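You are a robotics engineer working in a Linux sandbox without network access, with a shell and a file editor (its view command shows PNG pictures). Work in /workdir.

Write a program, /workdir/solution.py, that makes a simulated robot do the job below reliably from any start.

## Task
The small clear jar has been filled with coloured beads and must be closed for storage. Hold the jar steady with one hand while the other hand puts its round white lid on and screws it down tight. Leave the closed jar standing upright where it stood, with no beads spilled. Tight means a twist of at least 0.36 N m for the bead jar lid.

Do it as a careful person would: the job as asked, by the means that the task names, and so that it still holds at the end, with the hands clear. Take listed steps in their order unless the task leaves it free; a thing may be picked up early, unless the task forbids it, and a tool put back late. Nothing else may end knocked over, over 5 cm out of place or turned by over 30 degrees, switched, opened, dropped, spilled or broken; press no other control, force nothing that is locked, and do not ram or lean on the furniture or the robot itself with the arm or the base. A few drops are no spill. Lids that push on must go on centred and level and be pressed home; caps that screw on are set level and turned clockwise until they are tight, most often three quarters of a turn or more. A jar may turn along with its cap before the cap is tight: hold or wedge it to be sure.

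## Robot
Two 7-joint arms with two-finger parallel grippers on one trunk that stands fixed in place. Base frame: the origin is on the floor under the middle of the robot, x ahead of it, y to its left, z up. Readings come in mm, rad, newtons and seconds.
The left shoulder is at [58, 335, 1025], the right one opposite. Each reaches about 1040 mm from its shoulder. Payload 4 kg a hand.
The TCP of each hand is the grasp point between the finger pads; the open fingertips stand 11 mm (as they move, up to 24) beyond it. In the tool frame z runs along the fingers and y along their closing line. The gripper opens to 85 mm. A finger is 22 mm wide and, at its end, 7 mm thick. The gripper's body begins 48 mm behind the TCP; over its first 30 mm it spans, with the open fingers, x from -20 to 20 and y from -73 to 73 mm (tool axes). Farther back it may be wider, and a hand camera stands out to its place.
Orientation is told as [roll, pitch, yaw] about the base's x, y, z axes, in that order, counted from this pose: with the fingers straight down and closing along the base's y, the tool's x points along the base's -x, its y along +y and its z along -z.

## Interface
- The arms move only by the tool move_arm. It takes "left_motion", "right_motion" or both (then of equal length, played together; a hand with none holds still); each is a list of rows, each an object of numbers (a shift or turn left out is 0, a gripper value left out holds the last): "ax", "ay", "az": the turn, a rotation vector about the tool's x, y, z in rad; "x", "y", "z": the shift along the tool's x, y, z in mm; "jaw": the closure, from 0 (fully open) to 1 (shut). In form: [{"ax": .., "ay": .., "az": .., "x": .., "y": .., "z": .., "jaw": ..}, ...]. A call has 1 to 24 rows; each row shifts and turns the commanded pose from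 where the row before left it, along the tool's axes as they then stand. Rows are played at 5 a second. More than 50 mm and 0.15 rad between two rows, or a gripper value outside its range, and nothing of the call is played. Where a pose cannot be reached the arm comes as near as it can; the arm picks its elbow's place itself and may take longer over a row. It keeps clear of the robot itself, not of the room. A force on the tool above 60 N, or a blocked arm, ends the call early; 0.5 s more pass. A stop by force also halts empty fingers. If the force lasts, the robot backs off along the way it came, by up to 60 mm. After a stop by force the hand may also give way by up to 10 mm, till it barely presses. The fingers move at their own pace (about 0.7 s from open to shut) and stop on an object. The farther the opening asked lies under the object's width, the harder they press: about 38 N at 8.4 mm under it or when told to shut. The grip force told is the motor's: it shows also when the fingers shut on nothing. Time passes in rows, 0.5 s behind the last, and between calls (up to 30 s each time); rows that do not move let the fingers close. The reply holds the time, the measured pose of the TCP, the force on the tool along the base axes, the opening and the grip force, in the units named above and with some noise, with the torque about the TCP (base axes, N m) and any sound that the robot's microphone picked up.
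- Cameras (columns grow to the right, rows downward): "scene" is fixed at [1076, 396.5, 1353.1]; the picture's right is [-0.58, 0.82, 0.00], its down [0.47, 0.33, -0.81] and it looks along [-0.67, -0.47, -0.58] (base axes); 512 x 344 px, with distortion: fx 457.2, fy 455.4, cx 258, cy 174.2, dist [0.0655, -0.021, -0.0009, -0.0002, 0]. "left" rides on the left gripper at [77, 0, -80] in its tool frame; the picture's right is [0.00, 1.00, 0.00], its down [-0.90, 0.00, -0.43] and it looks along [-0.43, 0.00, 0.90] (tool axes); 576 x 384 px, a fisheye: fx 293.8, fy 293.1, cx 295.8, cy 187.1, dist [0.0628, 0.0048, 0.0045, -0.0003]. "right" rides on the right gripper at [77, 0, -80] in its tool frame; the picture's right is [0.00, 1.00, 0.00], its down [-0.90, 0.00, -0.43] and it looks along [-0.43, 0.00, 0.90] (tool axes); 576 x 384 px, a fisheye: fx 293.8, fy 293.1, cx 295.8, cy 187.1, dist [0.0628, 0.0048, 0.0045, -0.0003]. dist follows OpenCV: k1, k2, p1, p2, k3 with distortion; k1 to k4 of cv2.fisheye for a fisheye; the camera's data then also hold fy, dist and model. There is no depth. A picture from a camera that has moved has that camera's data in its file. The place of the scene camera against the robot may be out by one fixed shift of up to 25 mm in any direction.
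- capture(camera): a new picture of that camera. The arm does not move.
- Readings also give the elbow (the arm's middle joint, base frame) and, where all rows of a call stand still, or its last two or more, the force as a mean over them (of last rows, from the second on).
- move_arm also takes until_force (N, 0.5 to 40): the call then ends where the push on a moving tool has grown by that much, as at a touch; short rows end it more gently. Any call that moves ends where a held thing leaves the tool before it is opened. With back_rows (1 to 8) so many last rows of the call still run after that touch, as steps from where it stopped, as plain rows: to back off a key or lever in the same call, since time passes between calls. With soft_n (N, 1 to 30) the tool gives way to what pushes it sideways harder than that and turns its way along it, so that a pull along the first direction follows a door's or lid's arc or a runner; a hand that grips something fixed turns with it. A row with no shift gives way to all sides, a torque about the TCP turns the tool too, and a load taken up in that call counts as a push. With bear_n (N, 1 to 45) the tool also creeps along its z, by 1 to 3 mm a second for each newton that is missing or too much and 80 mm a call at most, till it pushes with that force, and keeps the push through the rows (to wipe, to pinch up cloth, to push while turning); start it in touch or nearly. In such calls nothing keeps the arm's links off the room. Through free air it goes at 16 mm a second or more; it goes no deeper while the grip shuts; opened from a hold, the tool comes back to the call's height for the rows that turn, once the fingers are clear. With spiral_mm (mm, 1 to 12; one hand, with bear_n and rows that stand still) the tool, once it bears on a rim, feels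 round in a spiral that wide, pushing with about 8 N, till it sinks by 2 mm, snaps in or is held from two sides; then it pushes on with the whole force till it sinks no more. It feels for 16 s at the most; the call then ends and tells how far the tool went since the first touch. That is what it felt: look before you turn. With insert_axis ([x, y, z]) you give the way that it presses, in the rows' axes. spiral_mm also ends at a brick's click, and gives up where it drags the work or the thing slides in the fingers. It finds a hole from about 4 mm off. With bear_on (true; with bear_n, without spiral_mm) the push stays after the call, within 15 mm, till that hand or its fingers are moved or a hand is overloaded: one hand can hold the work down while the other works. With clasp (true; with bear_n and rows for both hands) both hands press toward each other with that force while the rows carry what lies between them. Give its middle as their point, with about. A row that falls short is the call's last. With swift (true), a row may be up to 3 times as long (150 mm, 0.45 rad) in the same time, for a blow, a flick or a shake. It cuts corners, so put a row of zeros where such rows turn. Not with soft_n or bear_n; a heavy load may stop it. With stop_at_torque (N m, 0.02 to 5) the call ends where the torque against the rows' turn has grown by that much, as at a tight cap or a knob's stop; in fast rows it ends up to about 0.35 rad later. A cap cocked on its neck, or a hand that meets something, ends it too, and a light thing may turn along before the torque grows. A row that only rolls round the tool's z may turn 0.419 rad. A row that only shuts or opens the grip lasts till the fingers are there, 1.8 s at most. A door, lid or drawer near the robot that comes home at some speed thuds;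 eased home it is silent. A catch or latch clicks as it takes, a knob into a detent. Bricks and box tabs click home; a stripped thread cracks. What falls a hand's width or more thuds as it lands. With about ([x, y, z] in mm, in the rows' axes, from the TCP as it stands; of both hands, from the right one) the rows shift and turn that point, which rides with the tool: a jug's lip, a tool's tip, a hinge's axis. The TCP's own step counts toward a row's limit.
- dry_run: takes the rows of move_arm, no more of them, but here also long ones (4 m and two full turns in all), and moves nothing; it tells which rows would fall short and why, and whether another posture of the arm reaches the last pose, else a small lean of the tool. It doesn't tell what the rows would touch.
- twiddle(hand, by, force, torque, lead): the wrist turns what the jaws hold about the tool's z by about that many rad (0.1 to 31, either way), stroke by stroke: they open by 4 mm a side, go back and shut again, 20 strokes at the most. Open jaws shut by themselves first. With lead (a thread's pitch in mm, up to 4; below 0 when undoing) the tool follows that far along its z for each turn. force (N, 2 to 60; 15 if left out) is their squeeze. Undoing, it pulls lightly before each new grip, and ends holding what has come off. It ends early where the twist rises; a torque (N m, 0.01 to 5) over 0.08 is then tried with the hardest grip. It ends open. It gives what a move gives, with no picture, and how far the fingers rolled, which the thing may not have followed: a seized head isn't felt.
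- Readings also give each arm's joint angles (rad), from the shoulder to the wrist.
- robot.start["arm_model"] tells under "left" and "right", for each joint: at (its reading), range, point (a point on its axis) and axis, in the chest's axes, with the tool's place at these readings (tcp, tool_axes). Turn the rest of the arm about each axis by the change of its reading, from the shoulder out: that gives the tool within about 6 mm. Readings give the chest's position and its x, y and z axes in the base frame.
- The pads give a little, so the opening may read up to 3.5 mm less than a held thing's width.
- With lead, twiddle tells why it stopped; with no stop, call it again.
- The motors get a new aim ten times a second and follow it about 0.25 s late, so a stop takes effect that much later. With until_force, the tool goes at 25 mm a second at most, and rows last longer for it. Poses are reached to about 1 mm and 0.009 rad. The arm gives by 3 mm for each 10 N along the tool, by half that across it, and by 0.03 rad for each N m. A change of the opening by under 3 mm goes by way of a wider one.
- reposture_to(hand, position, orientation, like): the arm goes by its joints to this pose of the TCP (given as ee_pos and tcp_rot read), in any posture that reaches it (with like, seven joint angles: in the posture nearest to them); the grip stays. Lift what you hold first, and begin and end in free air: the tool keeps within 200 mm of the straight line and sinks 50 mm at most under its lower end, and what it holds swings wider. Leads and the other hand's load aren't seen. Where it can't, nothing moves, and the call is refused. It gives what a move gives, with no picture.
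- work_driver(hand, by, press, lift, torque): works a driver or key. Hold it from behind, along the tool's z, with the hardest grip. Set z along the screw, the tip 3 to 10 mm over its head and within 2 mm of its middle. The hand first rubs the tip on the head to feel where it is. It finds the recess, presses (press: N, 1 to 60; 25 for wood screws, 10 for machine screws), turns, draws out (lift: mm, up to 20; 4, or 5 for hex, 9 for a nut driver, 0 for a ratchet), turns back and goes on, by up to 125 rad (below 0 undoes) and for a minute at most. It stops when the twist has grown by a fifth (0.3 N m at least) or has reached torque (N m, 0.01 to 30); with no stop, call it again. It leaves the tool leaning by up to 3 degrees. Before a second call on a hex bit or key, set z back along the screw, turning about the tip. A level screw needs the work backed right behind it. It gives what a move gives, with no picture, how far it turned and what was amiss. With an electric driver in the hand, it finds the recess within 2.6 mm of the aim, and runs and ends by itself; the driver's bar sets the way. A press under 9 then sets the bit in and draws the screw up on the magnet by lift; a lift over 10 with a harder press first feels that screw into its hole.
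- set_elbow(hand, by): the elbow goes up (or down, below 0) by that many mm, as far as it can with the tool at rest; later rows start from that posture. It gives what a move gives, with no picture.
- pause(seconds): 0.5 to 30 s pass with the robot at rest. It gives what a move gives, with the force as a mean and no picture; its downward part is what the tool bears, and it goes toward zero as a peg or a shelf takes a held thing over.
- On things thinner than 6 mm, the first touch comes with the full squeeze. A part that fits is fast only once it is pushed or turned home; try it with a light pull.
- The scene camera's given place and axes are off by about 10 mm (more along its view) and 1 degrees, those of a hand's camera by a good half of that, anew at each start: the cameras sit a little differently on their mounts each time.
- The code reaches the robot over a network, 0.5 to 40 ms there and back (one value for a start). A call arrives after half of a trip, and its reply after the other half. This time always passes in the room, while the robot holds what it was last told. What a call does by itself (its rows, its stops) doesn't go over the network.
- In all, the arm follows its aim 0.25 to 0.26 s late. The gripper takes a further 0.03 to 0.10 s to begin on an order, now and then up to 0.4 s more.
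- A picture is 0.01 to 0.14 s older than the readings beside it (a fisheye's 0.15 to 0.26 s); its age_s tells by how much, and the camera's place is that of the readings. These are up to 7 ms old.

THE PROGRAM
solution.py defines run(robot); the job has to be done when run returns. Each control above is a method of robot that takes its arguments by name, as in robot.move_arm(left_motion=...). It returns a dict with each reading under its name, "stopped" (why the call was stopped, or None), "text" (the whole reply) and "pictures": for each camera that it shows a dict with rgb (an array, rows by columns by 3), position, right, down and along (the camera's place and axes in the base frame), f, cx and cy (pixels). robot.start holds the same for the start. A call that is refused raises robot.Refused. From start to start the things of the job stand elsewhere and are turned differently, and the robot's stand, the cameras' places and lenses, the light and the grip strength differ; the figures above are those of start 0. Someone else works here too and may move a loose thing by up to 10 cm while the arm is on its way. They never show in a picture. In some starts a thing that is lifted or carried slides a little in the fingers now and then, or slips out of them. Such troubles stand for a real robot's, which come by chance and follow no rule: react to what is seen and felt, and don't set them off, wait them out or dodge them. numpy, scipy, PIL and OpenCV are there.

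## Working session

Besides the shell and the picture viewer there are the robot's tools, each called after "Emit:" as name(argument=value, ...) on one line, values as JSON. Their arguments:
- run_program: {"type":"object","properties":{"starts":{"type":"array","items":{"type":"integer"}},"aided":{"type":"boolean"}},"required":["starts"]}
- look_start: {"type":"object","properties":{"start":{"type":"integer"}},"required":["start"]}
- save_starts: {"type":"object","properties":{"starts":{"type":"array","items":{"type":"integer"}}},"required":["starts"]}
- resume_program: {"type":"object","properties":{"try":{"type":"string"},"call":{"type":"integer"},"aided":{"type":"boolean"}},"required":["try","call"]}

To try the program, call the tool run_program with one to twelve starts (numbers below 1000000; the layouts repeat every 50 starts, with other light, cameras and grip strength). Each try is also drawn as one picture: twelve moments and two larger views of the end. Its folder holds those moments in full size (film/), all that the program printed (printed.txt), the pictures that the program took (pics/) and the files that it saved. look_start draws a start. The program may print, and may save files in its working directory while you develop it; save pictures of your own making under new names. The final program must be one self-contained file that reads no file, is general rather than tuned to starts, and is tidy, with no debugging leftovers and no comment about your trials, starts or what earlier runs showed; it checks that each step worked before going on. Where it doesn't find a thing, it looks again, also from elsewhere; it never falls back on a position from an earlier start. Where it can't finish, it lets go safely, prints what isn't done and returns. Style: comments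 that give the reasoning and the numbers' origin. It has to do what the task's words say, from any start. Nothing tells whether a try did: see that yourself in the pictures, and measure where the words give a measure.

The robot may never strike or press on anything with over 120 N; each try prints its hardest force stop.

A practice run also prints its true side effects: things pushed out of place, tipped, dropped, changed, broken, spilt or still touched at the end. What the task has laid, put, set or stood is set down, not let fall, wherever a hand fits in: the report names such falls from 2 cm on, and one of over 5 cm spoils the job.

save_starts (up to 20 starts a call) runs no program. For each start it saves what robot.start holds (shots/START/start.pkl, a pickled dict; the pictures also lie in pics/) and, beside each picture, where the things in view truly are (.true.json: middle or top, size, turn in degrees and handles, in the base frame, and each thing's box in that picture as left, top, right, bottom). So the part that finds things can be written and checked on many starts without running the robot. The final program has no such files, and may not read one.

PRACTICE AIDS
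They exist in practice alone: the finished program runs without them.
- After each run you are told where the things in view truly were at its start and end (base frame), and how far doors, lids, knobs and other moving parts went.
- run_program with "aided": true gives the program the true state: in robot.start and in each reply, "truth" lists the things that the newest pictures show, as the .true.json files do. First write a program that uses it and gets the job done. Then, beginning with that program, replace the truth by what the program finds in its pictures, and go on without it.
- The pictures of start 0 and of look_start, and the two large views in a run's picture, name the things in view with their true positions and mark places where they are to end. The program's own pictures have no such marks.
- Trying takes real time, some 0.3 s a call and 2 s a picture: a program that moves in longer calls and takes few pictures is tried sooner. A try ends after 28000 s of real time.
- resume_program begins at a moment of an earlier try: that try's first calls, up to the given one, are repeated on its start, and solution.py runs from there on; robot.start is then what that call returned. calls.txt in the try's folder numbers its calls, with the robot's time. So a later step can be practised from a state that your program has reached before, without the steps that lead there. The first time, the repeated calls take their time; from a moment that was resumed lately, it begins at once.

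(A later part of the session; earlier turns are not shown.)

```bash
cd /workdir; sed -n 680,1010p dev/main.py
```

```text
            for hand in HANDS:
                view = self.arms.look(hand)
                self.desk.note_view(view)
                for thing in best:
                    best[thing] = max(best[thing], self.see(view, thing), key=lambda seen: seen[0])
            missing = [thing for thing in best if best[thing][0] < 1]
            if not missing:
                break
        self.arms.both_to(REST)
        if missing:
            raise Setback("the " + " and the ".join(missing) + " cannot be seen on the desk")
        for _, foot in best.values():
            self.desk.note_thing(foot)
        return best["jar"][1], None if self.capped else best["lid"][1]

    def see_again(self, hand, thing, foot):
        """A thing's foot from close by; someone may have moved it since the last look."""
        sure, now = self.see(self.arms.look(hand), thing, foot)
        if sure < 1 or flat(now - foot) > 25:  # a look from afar may be off by 15 mm
            raise Setback(f"the {thing} is no longer where it was seen")
        return now

    def lid_lies_on_jar(self):
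        """Look straight down on the jar; only from there can a lid on it be told from one behind it."""
        self.arms.go(right=self.over_work)
        view = self.arms.look("right")
        self.arms.go(right=mirrored("right", REST))
        sure, foot = best_place(view, self.desk, like_lid(view, self.desk, TOP_SEATED))
        return sure >= 1 and flat(foot - view.eye) < 30

    # ---- gripping and carrying

    def take(self, hand, thing, foot, grip_at, opening):
        """Come down round a thing and grip it. Returns its foot as last seen."""
        arms = self.arms
        arms.open(hand, opening)
        arms.go(**{hand: raised(grip_at(foot), HOVER)})
        foot = self.see_again(hand, thing, foot)
        arms.go(**{hand: raised(grip_at(foot), HOVER - 15)})
        if arms.feel(hand, 15 - HOVER, 6.0, 5.0):
            raise Setback(f"the {hand} hand met something on its way down to the {thing}")
        if not arms.shut(hand):
            raise Setback(f"the {hand} hand has no hold on the {thing}")
        if thing == "jar" and self.home is None:
            self.home = foot
        return foot

    def release(self, hand):
        """Open the hand, take it straight up clear of the jar and back to its rest."""
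        arms = self.arms
        arms.open(hand, 66.0)
        rise = self.desk.height + CARRY_HEIGHT + HOVER - arms.height(hand)
        if rise > 0:
            arms.go(step=20.0, **{hand: raised(arms.aim[hand], rise)})
        arms.go(**{hand: mirrored(hand, REST)})
        arms.open(hand, FULL_OPENING)
        arms.settle(hand)

    def carry(self, source, target, lid):
        """Carry the jar just over the desk, gently for the beads' sake, and set it down by touch."""
        plan = self.desk.carrying_plan(source, target)
        if plan is None:
            self.desk.wary = False
            raise Setback("neither hand can carry the jar there")
        (hand, heading), arms = plan, self.arms
        source = self.take(hand, "jar", source, lambda foot: jar_grip(foot, heading, CARRY_HEIGHT), 70.0)
        lift = SKIM + self.desk.hurdle(source, target, lid)
        arms.go(step=4.0, **{hand: raised(arms.aim[hand], lift)})
        arms.go(step=15.0, **{hand: raised(jar_grip(target, heading, CARRY_HEIGHT), lift)})
        if not arms.set_down(hand, lift):
            raise Setback("the jar was not felt to land")
        self.release(hand)

    def hold_jar(self, jar, hold, start):
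        """Hold the jar with the left hand; returns its foot as the right arm will meet it.

        The arms' readings differ by a millimetre or two. So the right camera measures the jar from
        the attitude in which it will measure the lid, and its own errors cancel.
        """
        arms = self.arms
        self.over_work = raised(lid_grip(jar + UP * TOP_SEATED, start), 30)
        arms.go(right=self.over_work)
        by_right = self.see_again("right", "jar", jar)
        arms.go(right=mirrored("right", REST))
        by_left = self.take("left", "jar", by_right, lambda foot: jar_grip(foot, hold, HOLD_HEIGHT), 70.0)
        if flat(by_left - by_right) > 5:
            raise Setback("the jar has moved between two looks")
        tcp, axes = arms.pose("left")
        return by_right + axes[:, 1] * (axes[:, 1] @ (tcp - by_left))  # the fingers draw it to their middle

    # ---- the lid

    def fetch_lid(self, lid, jar, pick, tilt, start):
        """Bring the lid 10 mm over the jar's rim; returns where its top should then be."""
        arms, self.turned = self.arms, 0.0
        lid = self.take("right", "lid", lid, lambda foot: lid_grip(foot + UP * LID_H, pick, tilt), 62.0)
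        self.lid_place = arms.aim["right"]
        # On the desk the lid's height is known, which shows how far off the height from its size is.
        # Once lifted, the same lid in the same grip measures another 1.4 mm lower.
        view = arms.look("right")
        known, ranged = (fit_lid(view, lid + UP * LID_H, UP, freedom)[0] for freedom in (2, 3))
        if is_hollow(view, known):
            self.turn_lid_over(tilt)
            raise Setback("the lid had fallen upside down")
        self.range_error = (ranged - known - 1.4 * UP) @ view.tool
        self.lid_in_grip = (known - view.tcp) @ view.tool
        top = jar + UP * (TOP_ON_RIM + 10)
        arms.go(step=15.0, right=raised(self.lid_place, JAR_H + 10))
        arms.go(step=25.0, right=lid_grip(top, start, tilt))
        return top

    def turn_lid_over(self, tilt):
        """Hand the lid to the left hand, which rolls it over, and bring it back over its place."""
        arms, over = self.arms, raised(self.lid_place, HAND_OVER_HEIGHT)
        middle = np.array([HAND_OVER_X, 0.0, self.desk.height + HAND_OVER_HEIGHT])
        giver = lid_grip(middle + UP * LID_H / 2, 44.0, tilt)

        def taker(roll, back=0.0):
            """Level and nearly square to the giver, with the fingertips 5 mm past the lid's middle."""
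            axes = orient(-44.0, 90.0, roll)
            return middle - (16.0 + back) * axes[:, 2], axes

        self.release("left")
        arms.go(step=15.0, right=over)
        arms.go(step=25.0, right=giver, left=taker(0, HOVER))
        arms.open("left", 62.0)
        arms.go(step=10.0, left=taker(0))
        arms.pass_over("right", "left")
        arms.go(step=15.0, right=(giver[0] - 130 * giver[1][:, 2], giver[1]))  # clear of the left camera's swing
        for roll in (90, 180):
            arms.go(left=taker(roll))
        arms.go(step=10.0, right=giver)
        arms.pass_over("left", "right")
        arms.go(step=10.0, left=taker(180, HOVER))
        arms.go(step=25.0, right=over)
        arms.settle("left")

    def regrip_lid(self, jar, start):
        """Grip a loose lid on the jar, halfway between the heights it may have; returns where its top may be."""
        top = (TOP_SEATED + TOP_ON_RIM) / 2
        lid = self.take("right", "lid", jar, lambda foot: lid_grip(foot + UP * top, start), 62.0)
        tcp, axes = self.arms.pose("right")
        self.lid_in_grip = (lid + UP * TOP_ON_RIM - tcp) @ axes
        return lid + UP * top

    def see_lid_in_hand(self, top, normal):
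        """Middle and normal of the lid's top over the jar, given where they are expected.

        The left camera sees it from the side, which tells its lean; the right camera sees it from
        above, which tells its place, and its height by its size.
        """
        side, above = self.arms.look("left"), self.arms.look("right")
        top, normal = search_lid([side, above], top, normal, above.tool)
        _, normal, side_share = fit_lid(side, top, normal, 5, reaches=(3.0, 2.0, 1.2))
        top, _, above_share = fit_lid(above, top, normal, 3, reaches=(3.0, 2.0, 1.2))
        if not self.arms.holds("right") or min(side_share, above_share) < 0.6 or lean(normal) > 15:
            raise Setback("the lid does not sit well between the fingers")
        return top - above.tool @ self.range_error, normal

    def seat_lid(self, jar, top):
        """Lower the lid, level, until it drops over the neck; returns the foot of its axis.

        It drops only within 1.2 mm of the axis, and pressing it about would tip the jar in the
        holding fingers. So it is touched down lightly, each time where the axis most likely is.
        """
        arms, normal = self.arms, UP
        places = plane_grid((-8, 8.1, -8, 8.1), 0.0, 0.5) + jar
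        belief = (1 + (flat(places - jar) / 1.6) ** 2) ** -2.5  # about 1 mm of scatter, with long tails
        held_at = arms.height("left")
        for _ in range(30):
            top, normal = self.see_lid_in_hand(top, normal)
            tcp, axes = arms.pose("right")
            # The grip tells the height within 0.5 mm unless the lid has slid, which is always downward;
            # the picture tells it within 1.5 mm. And the holding hand may have given way upward.
            height = min((tcp + axes @ self.lid_in_grip)[2], top[2] + 1)
            height -= jar[2] + max(arms.height("left") - held_at, 0.0)
            if height < TOP_ON_RIM + 4 and lean(normal) < 5:  # dropped in on one side only, it leans by 8
                if height < TOP_ON_RIM - 1.5:
                    self.capped = True
                    return np.r_[top[:2], jar[2]]
                belief *= 1 - 0.8 * ramp(flat(places - top), 1.5, 0.6)
            place = places[np.unravel_index(ring_mean(belief, 0, 2.0).argmax(), belief.shape)]
            # The lid may have shifted in the fingers; a lean under 2.5 degrees is within the fit's error.
            level = Rotation.from_rotvec(np.cross(normal, UP) * (lean(normal) > 2.5)).as_matrix()
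            offset, normal, axes = axes.T @ (top - tcp), level @ normal, level @ arms.aim["right"][1]
            if height < TOP_ON_RIM + 4:
                arms.go(step=4.0, right=raised(arms.aim["right"], TOP_ON_RIM + 5 - height))
            arms.go(step=4.0, right=(place + UP * (TOP_ON_RIM + 4) - axes @ offset, axes))
            if not arms.feel("right", -16.0, 3.0, 1.0):
                raise Setback("the lid did not meet the jar")
            tcp, axes = arms.pose("right")
            top = tcp + axes @ offset
        raise Setback("the lid does not drop over the neck")

    def turn_lid(self, jar, start, sense):
        """Turn the lid about the jar's axis in up to 12 strokes, clockwise if sense is 1, back if -1.

        Yields the twist after each step; the fingers stay shut when the caller leaves off.
        """
        arms, top = self.arms, jar
        for _ in range(12):
            heading = start if sense > 0 else start - STROKE
            top = np.r_[top[:2], jar[2] + max(TOP_SEATED - SINKING * self.turned, TOP_TIGHT)]
            arms.open("right", 59.0)
            arms.go(step=5.0, right=lid_grip(top, heading))
            if not (arms.shut("right") and arms.holds("left")):
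                raise Setback("a hand has lost its hold during the screwing")
            left, twist = STROKE, 0.0
            while left > 0:
                # At its seat the twist grows by 0.045 a degree, so no step can overshoot by much.
                step = min(np.clip((TWIST_AIM - twist) / 0.05, 2.0, 8.0), left)
                left, heading, self.turned = left - step, heading - sense * step, self.turned + sense * step
                # Yield to side loads and keep 4 N on the thread, at half the arms' give of 0.3 mm/N.
                top = top + np.clip(0.15 * (arms.force("right") - 4 * UP), -1, 1) - UP * SINKING * sense * step
                arms.push("right", lid_grip(top, heading))
                twist = (arms.twist("right", top) - arms.twist("left", top)) / 2
                yield twist

    def screw_lid(self, jar, start):
        """Screw the lid down until the twist says that it is tight; returns the greatest twist.

        Weak fingers let the jar slip before the aim is reached, at a twist that rises and falls
        every 30 degrees. The lid stays as tight as the greatest twist that it was given.
        """
        peak, enough = 0.0, FULL_TURN + 75  # by then, that fall and rise has come twice
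        for twist in self.turn_lid(jar, start, 1):
            peak = max(peak, twist)
            if twist > 0.3 and self.turned < FULL_TURN - 90:
                self.unscrew_lid(jar, start)
                raise Setback("the lid jams too early to be on straight")
            if twist > TWIST_NEEDED + 5.5 * TWIST_NOISE:
                enough = min(enough, self.turned + 8)  # fingers that hold reach the aim in half of that
            if twist >= TWIST_AIM or self.turned >= enough and peak > TWIST_NEEDED + 3 * TWIST_NOISE:
                return peak
        raise Setback("the lid turns without getting tight")

    def unscrew_lid(self, jar, start):
        for _ in self.turn_lid(jar, start, -1):
            if self.turned < -20:
                break
        self.turned = 0.0

    def lay_lid_back(self):
        """Take the lid back over its place on the desk, unless a light pull shows that its thread holds."""
        arms = self.arms
        if not arms.feel("right", 6.0, 5.0, 1.0):
            over = raised(self.lid_place, JAR_H + 15)
            arms.go(step=15.0, right=raised(arms.aim["right"], over[0][2] - arms.height("right")))
            arms.go(step=25.0, right=over)
            arms.go(step=15.0, right=raised(self.lid_place, 15))

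    # ---- the whole

    def close_jar(self):
        if self.desk is None:
            self.survey()
        if self.lid_place is not None:  # after a setback; a lid that slips out may land on the jar
            self.capped = self.lid_lies_on_jar()
        jar, lid = self.find()
        if not self.desk.screwing_plan(jar, lid):
            self.carry(jar, self.desk.work_spot(jar, lid), lid)
            jar, lid = self.find()
        plan = self.desk.screwing_plan(jar, lid)
        if plan is None:
            raise Setback("the jar does not stand where both hands can work on it")
        hold, start, pick, tilt = plan
        jar = self.hold_jar(jar, hold, start)
        if not self.capped:
            jar = self.seat_lid(jar, self.fetch_lid(lid, jar, pick, tilt, start))
        elif self.turned == 0:
            jar = self.seat_lid(jar, self.regrip_lid(jar, start))
        else:
            self.arms.go(right=self.over_work)
        twist = self.screw_lid(jar, start)
        self.tight = True
        print(f"The lid is tight: {twist:.2f} N m after {self.turned:.0f} degrees.")
        self.release("right")
        self.release("left")

    def put_jar_back(self):
        """See that the jar stands where it stood, and carry it there if it does not."""
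        jar, lid = self.find()
        if flat(jar - self.home) > 10:
            self.carry(jar, self.home, lid)
            if flat(self.find()[0] - self.home) > 15:  # what a look from afar may be off by
                raise Setback("the jar does not stand in its place")

    def withdraw(self, hand):
        """Set down what the hand holds, let go of it and go to rest."""
        if self.arms.holds(hand):
            self.arms.feel(hand, self.desk.height - self.arms.height(hand), 3.0, 1.5)
        self.release(hand)

    def let_go(self):
        """Leave everything at rest and the hands clear, as far as each part of that works out."""
        parts = [partial(self.withdraw, "right"), partial(self.withdraw, "left")]
        if self.arms.holds("left") and self.arms.holds("right") and not self.tight:
            parts.insert(0, self.lay_lid_back)
        for part in parts:
            try:
                part()
            except self.mishaps as setback:
                print("While letting go:", setback)

    def attempt(self, step):
        """Try a step once, and let go after a setback; returns whether it worked."""
        try:
            step()
            return True
        except self.mishaps as setback:
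            print("Setback:", setback)
        if self.desk is not None:
            self.let_go()
        return False


def run(robot):
    job = Job(robot)
    for _ in range(8):
        if not job.tight:
            job.attempt(job.close_jar)
    in_place = job.home is None or any(job.attempt(job.put_jar_back) for _ in range(5))
    if not job.tight:
        print("Not done: the lid is not screwed on tight.")
    if not in_place:
        print("Not done: the jar was not seen to stand in its place.")
    if job.tight and in_place:
        print("Done: the closed jar stands in its place.")
```

```bash
cd /workdir; cat dev/fault.py; echo ------; cat dev/dbg.py; echo -----; cat dev/build.sh dev/buildf.sh
```

```text
# ======== fault injection (practice only)
import os as _os
_run2=run
def run(robot):
    n=int(_os.getcwd().split('start')[-1].split('/')[0]) if 'start' in _os.getcwd() else -1
    fault=FAULTS.get(n,''); print('cwd',_os.getcwd(),'fault',fault); done=set()
    def once(k):
        if k in fault.split() and k not in done: done.add(k); return True
    def drop(job,hand):
        job.arms.open(hand,70.); job.arms.shut(hand) if 0 else None; raise Setback('injected drop')
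    f0=Job.seat_lid
    def seat(s,jar,top):
        if once('over'): drop(s,'right')
        if once('rim'):
            s.arms.go(step=4.,right=(s.arms.aim['right'][0]+[3.5,0,-8],s.arms.aim['right'][1])); drop(s,'right')
        if once('edge'):
            s.arms.go(step=4.,right=(s.arms.aim['right'][0]+[6,-11,0],s.arms.aim['right'][1])); drop(s,'right')
        if once('beside'):
            s.arms.go(step=4.,right=(s.arms.aim['right'][0]+[0,-32,0],s.arms.aim['right'][1])); drop(s,'right')
        if once('near'):
            s.arms.go(step=4.,right=(s.arms.aim['right'][0]+[10,-62,0],s.arms.aim['right'][1])); drop(s,'right')
        return f0(s,jar,top)
    Job.seat_lid=seat
    f1=Job.turn_lid
    def turn(s,jar,start,sense):
        for t in f1(s,jar,start,sense):
            if sense>0 and s.turned>100 and once('jam'): t=0.35
            if sense>0 and s.turned>130 and once('mid'): raise Setback('injected stop')
            yield t
    Job.turn_lid=turn
    f2=Job.find
    def find(s):
        j,l=f2(s)
        if once('jarmoved'): j=j+[-30,60,0]
        elif l is not None and once('lidmoved'): l=l+[30,-50,0]
        return j,l
    Job.find=find
    f3=Arms.go
    def go(s,step=40.,**g):
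        import sys
        if step==15. and sys._getframe(1).f_code.co_name=='carry':
            (h,p),=g.items(); job=sys._getframe(1).f_locals['self']
            if once('jarback' if job.tight else 'jardrop'):
                f3(s,step,**{h:between(s.aim[h],p,.5)}); drop(job,h)
        return f3(s,step,**g)
    Arms.go=go
    h0=is_hollow
    globals()['is_hollow']=lambda v,t: True if once('flip') else h0(v,t)
    f4=Job.screw_lid
    def screw(s,jar,start):
        o=f4(s,jar,start)
        if once('spin'):
            t0=s.turned
            for t in f1(s,jar,start,1):
                if s.turned>t0+70: break
        return o
    Job.screw_lid=screw
    _run2(robot)
------


# ======== development wrapper
import pickle as _pk, time as _tm
np.set_printoptions(precision=2,suppress=True,linewidth=220)
_run=run
class _Spy:
    def __init__(s,r): s.r=r; s.start=r.start; s.Refused=r.Refused; s.n=0; s.log=[]; s.last=r.start; s.f=open('trace.txt','w'); s.notes=[]
    def truth(s,r):
        return ' '.join('%s%s y%s t%s'%(t['name'][5:].replace('jar lid','lid'),t['centre'],t.get('yaw'),t.get('tilt')) for t in r.get('truth',[]) if 'bead jar' in t['name'])
    def say(s,*a): print(*a,file=s.f,flush=True)
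    def move_arm(s,**k):
        r=s.r.move_arm(**k); s.n+=1; s.last=r
        for h in HANDS:
            if h+'_motion' in k: s.say(s.n,'t',r['time_s'],h[0],len(k[h+'_motion']),'p',r[h+'_ee_pos'],'F',r[h+'_ft_force'],'T',r[h+'_wrist_torque'],'w',r[h+'_width'],r[h+'_finger_force'],'j',np.round(r[h+'_joint angles'],1)[[0,2,4,6]],(r['stopped'] or '').replace('the force on the tool changed by as much as was asked','TOUCH')[:150].split('; the commanded')[0],[l for l in r['text'].split('\n') if not l.startswith(('time_s','left_','right_','chest','stopped','left joints','right joints'))] or '')
        return r
    def reposture_to(s,**k):
        r=s.r.reposture_to(**k); s.n+=1; s.last=r; h=k['hand']; s.say(s.n,'t',r['time_s'],'reposture',h,r[h+'_ee_pos'],r[h+'_tcp_rot'],r[h+'_joint angles'],r['stopped']); return r
    def capture(s,**k):
        r=s.r.capture(**k); s.n+=1; c=k['camera']
        s.log.append(dict(n=s.n,cam=c,pic=r['pictures'][c],read={a:b for a,b in r.items() if a!='pictures'},last={a:b for a,b in s.last.items() if a!='pictures'},tag=''))
        s.say(s.n,'shot',c,s.truth(r)); return r
def _wrap(owner,name,spy,show=True):
    f=getattr(owner,name) if not isinstance(owner,dict) else owner[name]
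    def g(*a,**k):
        t=_tm.process_time()
        out=f(*a,**k); o=out
        if name=='calibrate': o=(out[0],len(out[1]),a[0][0].mount.place)
        spy.say('   >>',name,[x for x in a if isinstance(x,(str,float,np.ndarray))],'->',o,'%.1fs'%(_tm.process_time()-t)); return out
    if isinstance(owner,dict): owner[name]=g
    else: setattr(owner,name,g)
def run(robot):
    spy=_Spy(robot)
    for n in ('calibrate',): _wrap(globals(),n,spy)
    for n in ('see','find','hold_jar','see_lid_in_hand','lid_lies_on_jar','seat_lid','screw_lid','carry','let_go'): _wrap(Job,n,spy)
    for n in ('work_spot',): _wrap(Desk,n,spy)
    f=fit_lid
    def fl(*a,**k):
        o=f(*a,**k); spy.say('      fit',o[0],np.degrees(o[1][:2]),round(o[2],2)); return o
    globals()['fit_lid']=fl
    tw=Arms.twist; sd=Arms.send; err=[]
    def s2(s,m,**k):
        import sys
        before={h:s.aim[h] for h in m}; o=sd(s,m,**k); fr=sys._getframe(1); who=fr.f_code.co_name+'<'+fr.f_back.f_code.co_name
        for h in m:
            p=s.pose(h); a=before[h]; err.append(dict(n=spy.n,h=h,who=who,aim=a,pose=p,stop=o))
            spy.say('        err',h[0],who,p[0]-a[0],Rotation.from_matrix(p[1]@a[1].T).as_rotvec()*1000)
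        return o
    Arms.send=s2; spy.err=err
    def t2(s,h,a):
        o=tw(s,h,a)
        if h=='left': spy.say('      twist %.2f %.2f'%(tw(s,'right',a),o),a,s.force('left'),s.pose('left')[0])
        return o
    Arms.twist=t2
    import builtins
    def pr(*a,**k):
        builtins.print(*a,**k)
        if 'file' not in k: builtins.print('##',*a,file=spy.f,flush=True)
    globals()['print']=pr
    try: _run(spy)
    finally:
        _pk.dump(spy.log,open('log.pkl','wb')); _pk.dump(spy.err,open('err.pkl','wb')); print('calls',spy.n,'t',spy.last['time_s'])
-----
#!/bin/sh
cd /workdir/dev
if [ "$1" = dbg ]; then cat main.py dbg.py > ../solution.py; else cp main.py ../solution.py; fi
python3 -m py_compile ../solution.py
#!/bin/sh
cd /workdir/dev; cat main.py dbg.py fault.py > ../solution.py; echo "FAULTS=$1" >> ../solution.py; python3 -m py_compile ../solution.py
```

```bash
cd /workdir; cp dev/main.py dev/main_v5.py; sh dev/buildf.sh "{154:'edge',155:'edge',156:'edge',157:'beside',158:'beside',159:'beside',160:'over',161:'rim',162:'near',163:'jardrop jarback',164:'mid',165:'jam'}"; echo ok
```

```text
ok
```

Emit:
run_program(starts=[154,155,156,157,158,159,160,161,162,163,164,165], aided=true)

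```text
start 154: the program ran to its end; ended at 319 s after 200 calls; force stops 0; side effects: none; picture: runs/026_start154/film.png
truly, at the start (base frame, mm): bead jar middle [872.0, 130.0, 828.0], turned -127.0 degrees
truly, at the end (base frame, mm): bead jar middle [873.0, 129.0, 828.0], turned -127.0 degrees
truly, parts that move: stamping press lid turns from 0 (shut) to 181 (open) degrees: 181 at the start, 181 to 181 on the way, 181 at the end
cwd /workdir/runs/026_start154 fault edge
Setback: injected drop
Setback: there is no spot on the desk where both hands can work on the jar
Setback: there is no spot on the desk where both hands can work on the jar
Setback: there is no spot on the desk where both hands can work on the jar
Setback: there is no spot on the desk where both hands can work on the jar
Setback: there is no spot on the desk where both hands can work on the jar
Setback: there is no spot on the desk where both hands can work on the jar
Setback: there is no spot on the desk where both hands can work on the jar
Not done: the lid is not screwed on tight.
calls 200 t 318.6

start 155: the program ran to its end; ended at 386 s after 234 calls; force stops 0; side effects: none; picture: runs/026_start155/film.png
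truly, at the start (base frame, mm): bead jar middle [759.0, -34.0, 828.0], turned -90.0 degrees
truly, at the end (base frame, mm): bead jar middle [760.0, -30.0, 828.0], turned -141.0 degrees; bead jar lid middle [760.0, -30.0, 854.0], turned -120.0 degrees
truly, parts that move: stamping press lid turns from 0 (shut) to 181 (open) degrees: 181 at the start, 181 to 181 on the way, 181 at the end
cwd /workdir/runs/026_start155 fault edge
Setback: injected drop
Setback: the lid had fallen upside down
The lid is tight: 0.51 N m after 319 degrees.
Done: the closed jar stands in its place.
calls 234 t 386.2

start 156: the program ran to its end; ended at 444 s after 274 calls; force stops 0; side effects: none; picture: runs/026_start156/film.png
truly, at the start (base frame, mm): bead jar middle [908.0, 58.0, 828.0], turned -35.0 degrees
truly, at the end (base frame, mm): bead jar middle [909.0, 60.0, 828.0], turned -69.0 degrees
truly, parts that move: stamping press lid turns from 0 (shut) to 181 (open) degrees: 181 at the start, 181 to 181 on the way, 181 at the end
cwd /workdir/runs/026_start156 fault edge
Setback: injected drop
Setback: the lid had fallen upside down
The lid is tight: 0.50 N m after 297 degrees.
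Done: the closed jar stands in its place.
calls 274 t 443.8

start 157: the program ran to its end; ended at 544 s after 380 calls; force stops 0; side effects: none; picture: runs/026_start157/film.png
truly, at the start (base frame, mm): bead jar middle [892.0, -122.0, 828.0], turned -24.0 degrees; bead jar lid middle [820.0, -140.0, 805.0], turned -90.0 degrees
truly, at the end (base frame, mm): bead jar middle [892.0, -123.0, 828.0], turned -26.0 degrees; bead jar lid middle [892.0, -123.0, 854.0], turned 18.0 degrees
truly, parts that move: stamping press lid turns from 0 (shut) to 181 (open) degrees: 181 at the start, 181 to 181 on the way, 181 at the end
cwd /workdir/runs/026_start157 fault beside
Setback: injected drop
Setback: the lid had fallen upside down
The lid is tight: 0.58 N m after 263 degrees.
Done: the closed jar stands in its place.
calls 380 t 544.3

start 158: the program ran to its end; ended at 441 s after 254 calls; force stops 0; side effects: none; picture: runs/026_start158/film.png
truly, at the start (base frame, mm): bead jar middle [929.0, 256.0, 828.0], turned -51.0 degrees
truly, at the end (base frame, mm): bead jar middle [920.0, 264.0, 828.0], turned -68.0 degrees; bead jar lid middle [920.0, 264.0, 854.0], turned -20.0 degrees
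truly, parts that move: stamping press lid turns from 0 (shut) to 181 (open) degrees: 181 at the start, 181 to 181 on the way, 181 at the end
cwd /workdir/runs/026_start158 fault beside
Setback: injected drop
Setback: the lid had fallen upside down
The lid is tight: 0.58 N m after 266 degrees.
Done: the closed jar stands in its place.
calls 254 t 440.9

start 159: the program ran to its end; ended at 461 s after 285 calls; force stops 0; side effects: none; picture: runs/026_start159/film.png
truly, at the start (base frame, mm): bead jar middle [889.0, -139.0, 828.0], turned -119.0 degrees; bead jar lid middle [820.0, -140.0, 805.0], turned -90.0 degrees
truly, at the end (base frame, mm): bead jar middle [891.0, -139.0, 828.0], turned -129.0 degrees; bead jar lid middle [891.0, -139.0, 854.0], turned 8.0 degrees
truly, parts that move: stamping press lid turns from 0 (shut) to 181 (open) degrees: 181 at the start, 181 to 181 on the way, 181 at the end
cwd /workdir/runs/026_start159 fault beside
Setback: injected drop
Setback: the lid had fallen upside down
The lid is tight: 0.57 N m after 276 degrees.
Done: the closed jar stands in its place.
calls 285 t 460.8

start 160: the program ran to its end; ended at 289 s after 185 calls; force stops 0; side effects: none; picture: runs/026_start160/film.png
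truly, at the start (base frame, mm): bead jar middle [922.0, 149.0, 828.0], turned 150.0 degrees
truly, at the end (base frame, mm): bead jar middle [923.0, 149.0, 828.0], turned 151.0 degrees; bead jar lid middle [923.0, 149.0, 854.0], turned 25.0 degrees
truly, parts that move: stamping press lid turns from 0 (shut) to 181 (open) degrees: 181 at the start, 181 to 181 on the way, 181 at the end
cwd /workdir/runs/026_start160 fault over
Setback: injected drop
The lid is tight: 0.62 N m after 266 degrees.
Done: the closed jar stands in its place.
calls 185 t 288.7

start 161: the program ran to its end; ended at 495 s after 290 calls; force stops 0; side effects: none; picture: runs/026_start161/film.png
truly, at the start (base frame, mm): bead jar middle [744.0, -168.0, 828.0], turned 136.0 degrees
truly, at the end (base frame, mm): bead jar middle [746.0, -169.0, 828.0], turned 132.0 degrees; bead jar lid middle [746.0, -169.0, 854.0], turned -24.0 degrees; grey ink pad lid middle [929.0, -122.0, 820.0], turned 2.0 degrees; grey ink pad middle [929.0, -122.0, 814.0], turned 2.0 degrees
truly, parts that move: stamping press lid turns from 0 (shut) to 181 (open) degrees: 181 at the start, 181 to 181 on the way, 181 at the end
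cwd /workdir/runs/026_start161 fault rim
Setback: injected drop
Setback: the right hand has no hold on the lid
Setback: the lid had fallen upside down
The lid is tight: 0.56 N m after 271 degrees.
Done: the closed jar stands in its place.
calls 290 t 494.9

start 162: the program ran to its end; ended at 251 s after 160 calls; force stops 0; side effects: none; picture: runs/026_start162/film.png
truly, at the start (base frame, mm): bead jar middle [682.0, 92.0, 828.0], turned -84.0 degrees; bead jar lid middle [770.0, -90.0, 805.0], turned -90.0 degrees
truly, at the end (base frame, mm): bead jar middle [681.0, 94.0, 828.0], turned -97.0 degrees; bead jar lid middle [681.0, 94.0, 854.0], turned 35.0 degrees; grey ink pad lid middle [929.0, -122.0, 820.0], turned 2.0 degrees; grey ink pad middle [929.0, -122.0, 814.0], turned 2.0 degrees
truly, parts that move: stamping press lid turns from 0 (shut) to 181 (open) degrees: 181 at the start, 181 to 181 on the way, 181 at the end
cwd /workdir/runs/026_start162 fault near
Setback: injected drop
The lid is tight: 0.54 N m after 277 degrees.
Done: the closed jar stands in its place.
calls 160 t 250.9

start 163: the program ran to its end; ended at 304 s after 198 calls; force stops 0; side effects: none; picture: runs/026_start163/film.png
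truly, at the start (base frame, mm): bead jar middle [798.0, -119.0, 828.0], turned -86.0 degrees
truly, at the end (base frame, mm): bead jar middle [801.0, -119.0, 828.0], turned -82.0 degrees; bead jar lid middle [801.0, -119.0, 854.0], turned 30.0 degrees
truly, parts that move: stamping press lid turns from 0 (shut) to 181 (open) degrees: 181 at the start, 181 to 181 on the way, 181 at the end
cwd /workdir/runs/026_start163 fault jardrop jarback
Setback: injected drop
The lid is tight: 0.57 N m after 265 degrees.
Setback: injected drop
Done: the closed jar stands in its place.
calls 198 t 303.9

start 164: the program ran to its end; ended at 357 s after 224 calls; force stops 0; side effects: none; picture: runs/026_start164/film.png
truly, at the start (base frame, mm): bead jar middle [849.0, 76.0, 828.0], turned -157.0 degrees
truly, at the end (base frame, mm): bead jar middle [851.0, 74.0, 828.0], turned -156.0 degrees; bead jar lid middle [851.0, 74.0, 854.0], turned 53.0 degrees
truly, parts that move: stamping press lid turns from 0 (shut) to 181 (open) degrees: 181 at the start, 181 to 181 on the way, 181 at the end
cwd /workdir/runs/026_start164 fault mid
Setback: a move was stopped: stopped in row 8 (right hand): the held thing left the tool; the commanded pose is now the measured one
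Setback: injected stop
The lid is tight: 0.57 N m after 268 degrees.
Done: the closed jar stands in its place.
calls 224 t 356.9

start 165: the program ran to its end; ended at 378 s after 253 calls; force stops 0; side effects: none; picture: runs/026_start165/film.png
truly, at the start (base frame, mm): bead jar middle [870.0, 44.0, 828.0], turned -71.0 degrees
truly, at the end (base frame, mm): bead jar middle [871.0, 42.0, 828.0], turned -82.0 degrees; bead jar lid middle [871.0, 42.0, 854.0], turned 73.0 degrees
truly, parts that move: stamping press lid turns from 0 (shut) to 181 (open) degrees: 181 at the start, 181 to 181 on the way, 181 at the end
cwd /workdir/runs/026_start165 fault jam
Setback: the lid jams too early to be on straight
The lid is tight: 0.58 N m after 274 degrees.
Done: the closed jar stands in its place.
calls 253 t 378.4
```

```bash
cd /workdir; grep -E '>>|##' runs/026_start154/trace.txt | cut -c1-200 | head -40; grep shot runs/026_start154/trace.txt | tail -4 | cut -c1-200; echo; grep -E '>> (find|work|carry|hold)|##' runs/026_start158/trace.txt | cut -c1-200
```

```text
   >> calibrate [] -> (np.float64(800.6888834079393), 3313, array([ 67.23,   4.39, -72.93])) 2.8s
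   >> calibrate [] -> (np.float64(799.750415508398), 3766, array([ 80.86,  -2.51, -78.3 ])) 3.2s
   >> see ['jar'] -> (np.float32(2.107771), array([870.4 , 126.45, 800.22])) 0.2s
   >> see ['lid'] -> (np.float32(1.3436224), array([867.3 , -37.88, 800.22])) 0.1s
   >> see ['jar'] -> (np.float32(0.9761197), array([880.5 , 135.5 , 800.22])) 0.1s
   >> see ['lid'] -> (np.float32(1.3583833), array([869.37, -39.48, 800.22])) 0.1s
   >> find [] -> (array([870.4 , 126.45, 800.22]), array([869.37, -39.48, 800.22])) 0.6s
   >> work_spot [array([870.4 , 126.45, 800.22]), array([869.37, -39.48, 800.22])] -> [800.   100.   800.22] 0.2s
   >> see ['jar', array([870.4 , 126.45, 800.22])] -> (np.float32(4.1159673), array([872.09, 129.38, 800.22])) 0.1s
   >> carry [array([870.4 , 126.45, 800.22]), array([800.  , 100.  , 800.22]), array([869.37, -39.48, 800.22])] -> None 0.2s
   >> see ['jar'] -> (np.float32(2.1465647), array([800.25,  94.03, 800.22])) 0.3s
   >> see ['lid'] -> (np.float32(1.3365482), array([866.67, -40.98, 800.22])) 0.1s
   >> see ['jar'] -> (np.float32(0.90841746), array([805.5 , 104.  , 800.22])) 0.1s
   >> see ['lid'] -> (np.float32(1.3352793), array([868.92, -39.05, 800.22])) 0.1s
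   >> find [] -> (array([800.25,  94.03, 800.22]), array([866.67, -40.98, 800.22])) 0.6s
   >> see ['jar', array([800.25,  94.03, 800.22])] -> (np.float32(4.498987), array([799.88, 101.99, 800.22])) 0.1s
   >> see ['jar', array([799.88, 101.99, 800.22])] -> (np.float32(4.3636684), array([801.1 , 101.  , 800.22])) 0.1s
   >> hold_jar [array([800.25,  94.03, 800.22]), np.float64(-80.0), np.float64(68.0)] -> [800.15 102.04 800.22] 0.3s
   >> see ['lid', array([866.67, -40.98, 800.22])] -> (np.float32(1.7857143), array([870.44, -40.06, 800.22])) 0.1s
## Setback: injected drop
   >> let_go [] -> None 0.0s
   >> lid_lies_on_jar [] -> False 0.1s
   >> see ['jar'] -> (np.float32(1.4809281), array([801.65,  96.78, 800.22])) 0.2s
   >> see ['lid'] -> (np.float32(1.2954041), array([829.63,  42.3 , 800.22])) 0.1s
   >> see ['jar'] -> (np.float32(1.3708054), array([795.85,  92.85, 800.22])) 0.3s
   >> see ['lid'] -> (np.float32(1.1644753), array([830.15,  42.22, 800.22])) 0.1s
   >> find [] -> (array([801.65,  96.78, 800.22]), array([829.63,  42.3 , 800.22])) 0.7s
## Setback: there is no spot on the desk where both hands can work on the jar
   >> let_go [] -> None 0.0s
   >> lid_lies_on_jar [] -> False 0.1s
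   >> see ['jar'] -> (np.float32(2.1865783), array([801.57,  98.65, 800.22])) 0.2s
   >> see ['lid'] -> (np.float32(1.2455713), array([829.23,  42.15, 800.22])) 0.1s
   >> see ['jar'] -> (np.float32(0.84635204), array([805.5 , 104.  , 800.22])) 0.1s
   >> see ['lid'] -> (np.float32(1.1855948), array([830.71,  42.72, 800.22])) 0.1s
   >> find [] -> (array([801.57,  98.65, 800.22]), array([829.23,  42.15, 800.22])) 0.5s
## Setback: there is no spot on the desk where both hands can work on the jar
   >> let_go [] -> None 0.0s
   >> lid_lies_on_jar [] -> False 0.1s
   >> see ['jar'] -> (np.float32(1.5884203), array([803.01,  96.3 , 800.22])) 0.3s
   >> see ['lid'] -> (np.float32(1.2810435), array([830.37,  40.68, 800.22])) 0.1s
181 shot right jar[801.0, 101.0, 828.0] y-127.0 t0 lid[831.0, 42.0, 805.0] y140.0 t180
185 shot right jar[801.0, 101.0, 828.0] y-127.0 t0 lid[831.0, 42.0, 805.0] y140.0 t180
198 shot left jar[873.0, 129.0, 828.0] y-127.0 t0 lid[831.0, 42.0, 805.0] y140.0 t180
199 shot right jar[873.0, 129.0, 828.0] y-127.0 t0 lid[831.0, 42.0, 805.0] y140.0 t180

   >> find [] -> (array([928.1 , 254.77, 800.48]), array([869.01, -39.72, 800.48])) 0.8s
   >> work_spot [array([928.1 , 254.77, 800.48]), array([869.01, -39.72, 800.48])] -> [780.   160.   800.48] 0.6s
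   >> carry [array([928.1 , 254.77, 800.48]), array([780.  , 160.  , 800.48]), array([869.01, -39.72, 800.48])] -> None 0.2s
   >> find [] -> (array([781.99, 158.57, 800.48]), array([868.71, -39.71, 800.48])) 0.7s
   >> hold_jar [array([781.99, 158.57, 800.48]), np.float64(-80.0), np.float64(68.0)] -> [775.66 160.42 800.48] 0.3s
## Setback: injected drop
   >> find [] -> (array([781.37, 159.07, 800.48]), array([776.13,  91.27, 800.48])) 0.5s
   >> hold_jar [array([781.37, 159.07, 800.48]), np.float64(-80.0), np.float64(68.0)] -> [777.98 159.04 800.49] 0.3s
## Setback: the lid had fallen upside down
   >> find [] -> (array([782.71, 158.52, 800.48]), array([775.09,  92.03, 800.48])) 0.6s
   >> hold_jar [array([782.71, 158.52, 800.48]), np.float64(-80.0), np.float64(68.0)] -> [776.49 159.97 800.48] 0.3s
## The lid is tight: 0.58 N m after 266 degrees.
   >> find [] -> (array([776.2 , 159.38, 800.48]), None) 0.3s
   >> carry [array([776.2 , 159.38, 800.48]), array([931.56, 254.81, 800.48])] -> None 0.2s
   >> find [] -> (array([919.66, 261.56, 800.48]), None) 0.3s
## Done: the closed jar stands in its place.
## calls 254 t 440.9
```

View /workdir/runs/026_start154/film.png

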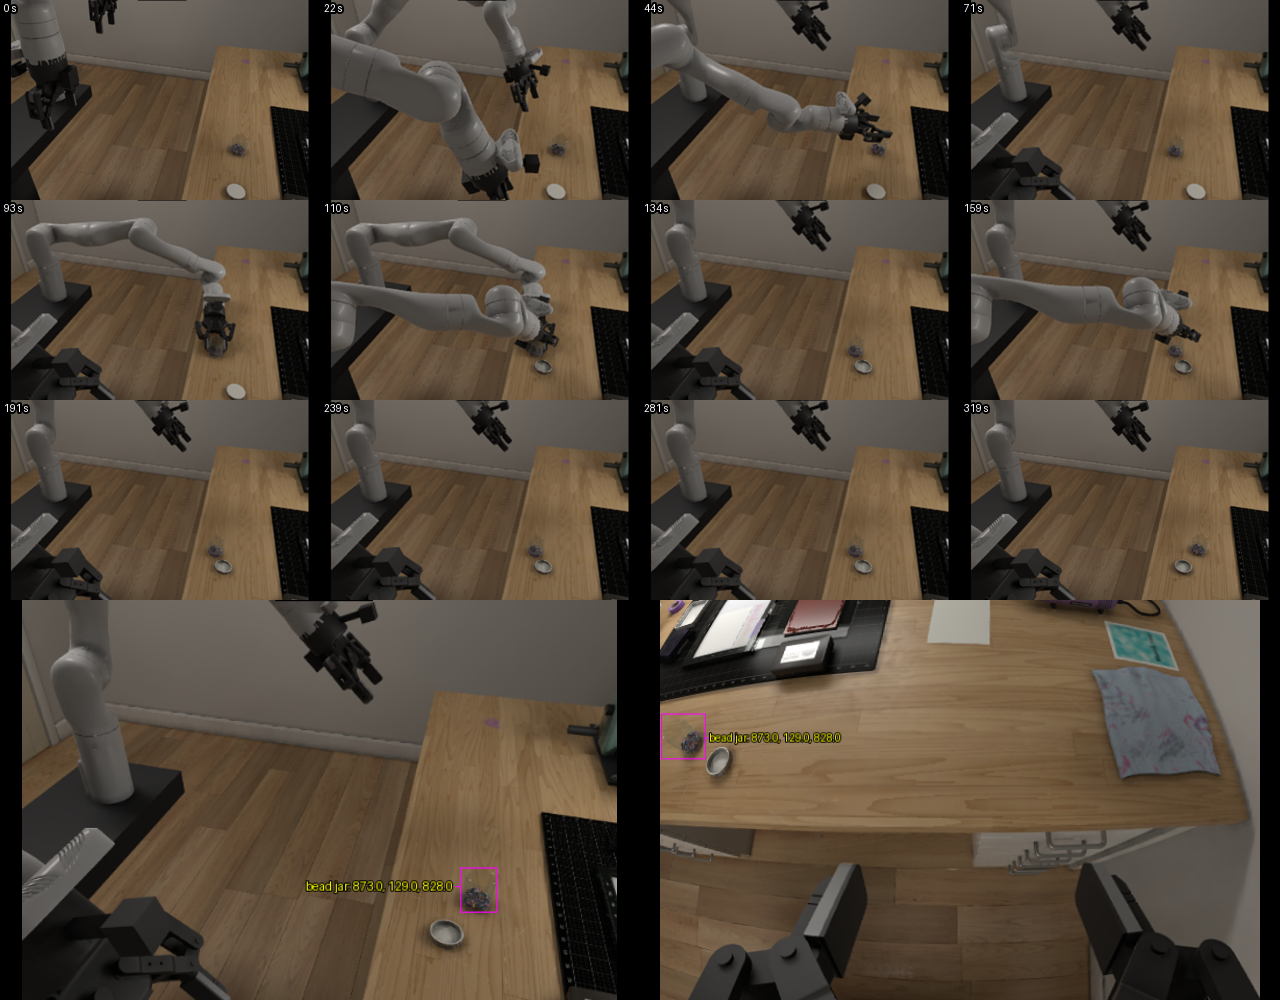

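```bash
cd /workdir; cat dev/t30.py; ls dev; grep -n "158" -c runs/026_start158/trace.txt; tail -42 runs/026_start158/trace.txt | grep -v ' err ' | cut -c1-210
```

```text
import pickle,time,sys,numpy as np
from main import *
from multiprocessing import Pool
D=pickle.load(open('desks.pkl','rb'))
def case(a):
    k,seed=a; d=D[k]; rng=np.random.default_rng(seed)
    desk=Desk(d['h'],d['points']); desk.mark_bare(d['bare'])
    jar,lid=np.r_[d['jar'][:2],d['h']],np.r_[d['lid'][:2],d['h']]
    desk.note_thing(jar); desk.note_thing(lid)
    edge=round((lid[0]-170)/50)*50+35
    mode=seed%4
    while True:
        j,l=jar.copy(),lid.copy()
        if mode in(1,2,3): j[:2]=edge+rng.uniform(35,215),rng.uniform(-200,280)
        an=rng.uniform(0,6.28); sh=rng.uniform(50,100)*np.array([np.cos(an),np.sin(an),0])
        if mode==2: j+=sh
        if mode==3: l+=sh
        if mode==0 or flat(j-l)>60 and edge+25<j[0]<edge+240 and edge+25<l[0]<edge+240: break
    desk.note_thing(j); desk.note_thing(l); t=time.time(); res=''
    for tr in range(2):
        try:
            if desk.screwing_plan(j,l): res+='here'; spot=j; break
            spot=desk.work_spot(j,l); res+='carry%d'%desk.hurdle(j,spot,l)
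            if not desk.carrying_plan(spot,j): res+=' NOBACK'
            break
        except Setback: res+='unwary '
    return k,mode,res,j[:2].round(),l[:2].round(),edge,round(time.time()-t,1)
if __name__=='__main__':
    with Pool(4) as P: out=P.map(case,[(k,4*i*100+n*400+m) for i,k in enumerate(D) for n in range(4) for m in range(4) if m or not n])
    import collections
    print(collections.Counter((o[1],o[2]) for o in out)); print('max t',max(o[-1] for o in out))
    for o in out:
        if o[2] not in('here','carry0'): print(o)
build.sh
buildf.sh
cam.py
dbg.py
desks.pkl
e1.py
e2.py
e3.py
e4.py
e5.py
e6.py
e7.py
e8.py
fault.py
lib0.py
lib1.py
main.py
main_v1.py
main_v2.py
main_v3.py
main_v4.py
main_v5.py
mkdesks.py
mkset.py
mkviews.py
mont.py
p1.py
seat.py
t1.py
t10.py
t11.py
t12.py
t2.py
t20.py
t21.py
t22.py
t23.py
t24.py
t25.py
t3.py
t30.py
t31.py
t32.py
t33.py
t34.py
t35.py
t36.py
t37.py
t38.py
t39.py
t4.py
t40.py
t41.py
t42.py
t43.py
t44.py
t45.py
t46.py
t5.py
t6.py
t7.py
t8.py
t9.py
tw.py
views
vis.py
45
      fit [777.12 159.71 859.98] [0. 0.] 0.97
   >> see ['jar', array([776.2 , 159.38, 800.48])] -> (np.float32(1.0858859), array([777.12, 159.71, 800.48])) 0.1s
239 t 414.3 l 2 p [768.7, 162.6, 903.2] F [-0.6, -0.2, 0.9] T [0.01, 0.03, 0.0] w 70.6 0.0 j [ 0.2 -0.1 -0.1  0.1]  
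240 t 417.9 l 15 p [767.5, 161.0, 834.8] F [1.0, 0.0, 0.3] T [0.0, 0.0, 0.0] w 70.6 0.1 j [ 0.2 -0.1 -0.1  0.1]  
241 t 419.2 l 2 p [767.4, 161.1, 834.9] F [0.7, -0.1, -0.1] T [0.02, 0.0, 0.02] w 46.1 30.8 j [ 0.2 -0.1 -0.1  0.1]  
242 t 420.5 l 4 p [768.0, 160.9, 843.0] F [0.1, 0.8, 0.4] T [-0.01, 0.01, 0.0] w 46.1 31.7 j [ 0.2 -0.1 -0.1  0.1]  
243 t 424.6 l 14 p [922.0, 258.9, 843.2] F [-0.2, -0.1, 1.4] T [0.01, -0.03, 0.0] w 45.5 29.5 j [-0.  -0.1  0.2 -0. ]  
244 t 426.2 l 11 p [921.9, 257.1, 843.1] F [0.8, 0.5, 0.2] T [0.05, -0.1, -0.01] w 45.5 29.5 j [-0.  -0.1  0.2 -0. ] stopped in row 5 (left hand): TOUCH 
245 t 428.1 l 11 p [921.8, 256.7, 843.1] F [0.4, -0.4, 0.8] T [-0.02, -0.07, -0.02] w 45.5 29.6 j [-0.  -0.1  0.2 -0. ] stopped in row 7 (left hand): TOUCH 
246 t 429.4 l 2 p [922.3, 256.9, 842.4] F [-0.3, 0.3, 0.8] T [0.0, -0.02, 0.03] w 66.2 0.2 j [-0.  -0.1  0.2 -0. ]  
247 t 431.0 l 5 p [923.8, 255.5, 911.5] F [0.3, 0.3, -0.2] T [-0.01, 0.0, -0.03] w 66.2 0.1 j [-0.  -0.1  0.2 -0. ]  
248 t 433.5 l 10 p [636.9, 359.0, 1062.4] F [0.9, -0.4, 0.0] T [0.02, 0.0, 0.01] w 66.2 0.1 j [-0.4 -0.3  0.1 -0. ]  
249 t 435.6 l 2 p [637.1, 359.7, 1062.6] F [0.8, -0.1, 0.7] T [0.04, -0.02, -0.02] w 85.3 0.2 j [-0.4 -0.3  0.1 -0. ]  
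250 t 437.0 reposture left [640.7, 359.9, 1060.6] [0.002, 0.784, -3.14] [-0.192, 0.222, -0.127, 1.869, -0.103, 0.271, 0.166] None
   >> carry [array([776.2 , 159.38, 800.48]), array([931.56, 254.81, 800.48])] -> None 0.2s
251 t 438.8 l 6 p [638.4, 200.0, 1023.0] F [1.1, -0.1, 0.2] T [0.01, 0.0, 0.04] w 85.3 0.1 j [ 0.  -0.2 -0.1  0.2]  
251 t 438.8 r 6 p [641.2, -197.5, 1018.1] F [-0.1, 0.8, 0.4] T [-0.03, -0.04, 0.02] w 85.1 0.1 j [ 0.1 -0.2 -0.1  0.2]  
252 shot left jar[920.0, 264.0, 828.0] y-68.0 t0 lid[920.0, 264.0, 854.0] y-20.0 t0
      fit [919.66 261.56 859.98] [0. 0.] 0.97
   >> see ['jar'] -> (np.float32(1.5160295), array([919.66, 261.56, 800.48])) 0.1s
253 shot right jar[920.0, 264.0, 828.0] y-68.0 t0 lid[920.0, 264.0, 854.0] y-20.0 t0
   >> see ['jar'] -> (np.float32(0.94475913), array([924.  , 272.  , 800.48])) 0.1s
254 t 440.9 l 6 p [638.7, 360.4, 1058.9] F [0.8, -0.6, 0.6] T [0.0, 0.01, 0.01] w 85.3 0.0 j [-0.2 -0.1 -0.1  0.2]  
254 t 440.9 r 6 p [640.1, -359.8, 1057.7] F [0.3, 0.3, -0.3] T [0.0, 0.01, -0.01] w 85.1 0.1 j [-0.2 -0.1 -0.1  0.2]  
   >> find [] -> (array([919.66, 261.56, 800.48]), None) 0.3s
## Done: the closed jar stands in its place.
## calls 254 t 440.9
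```

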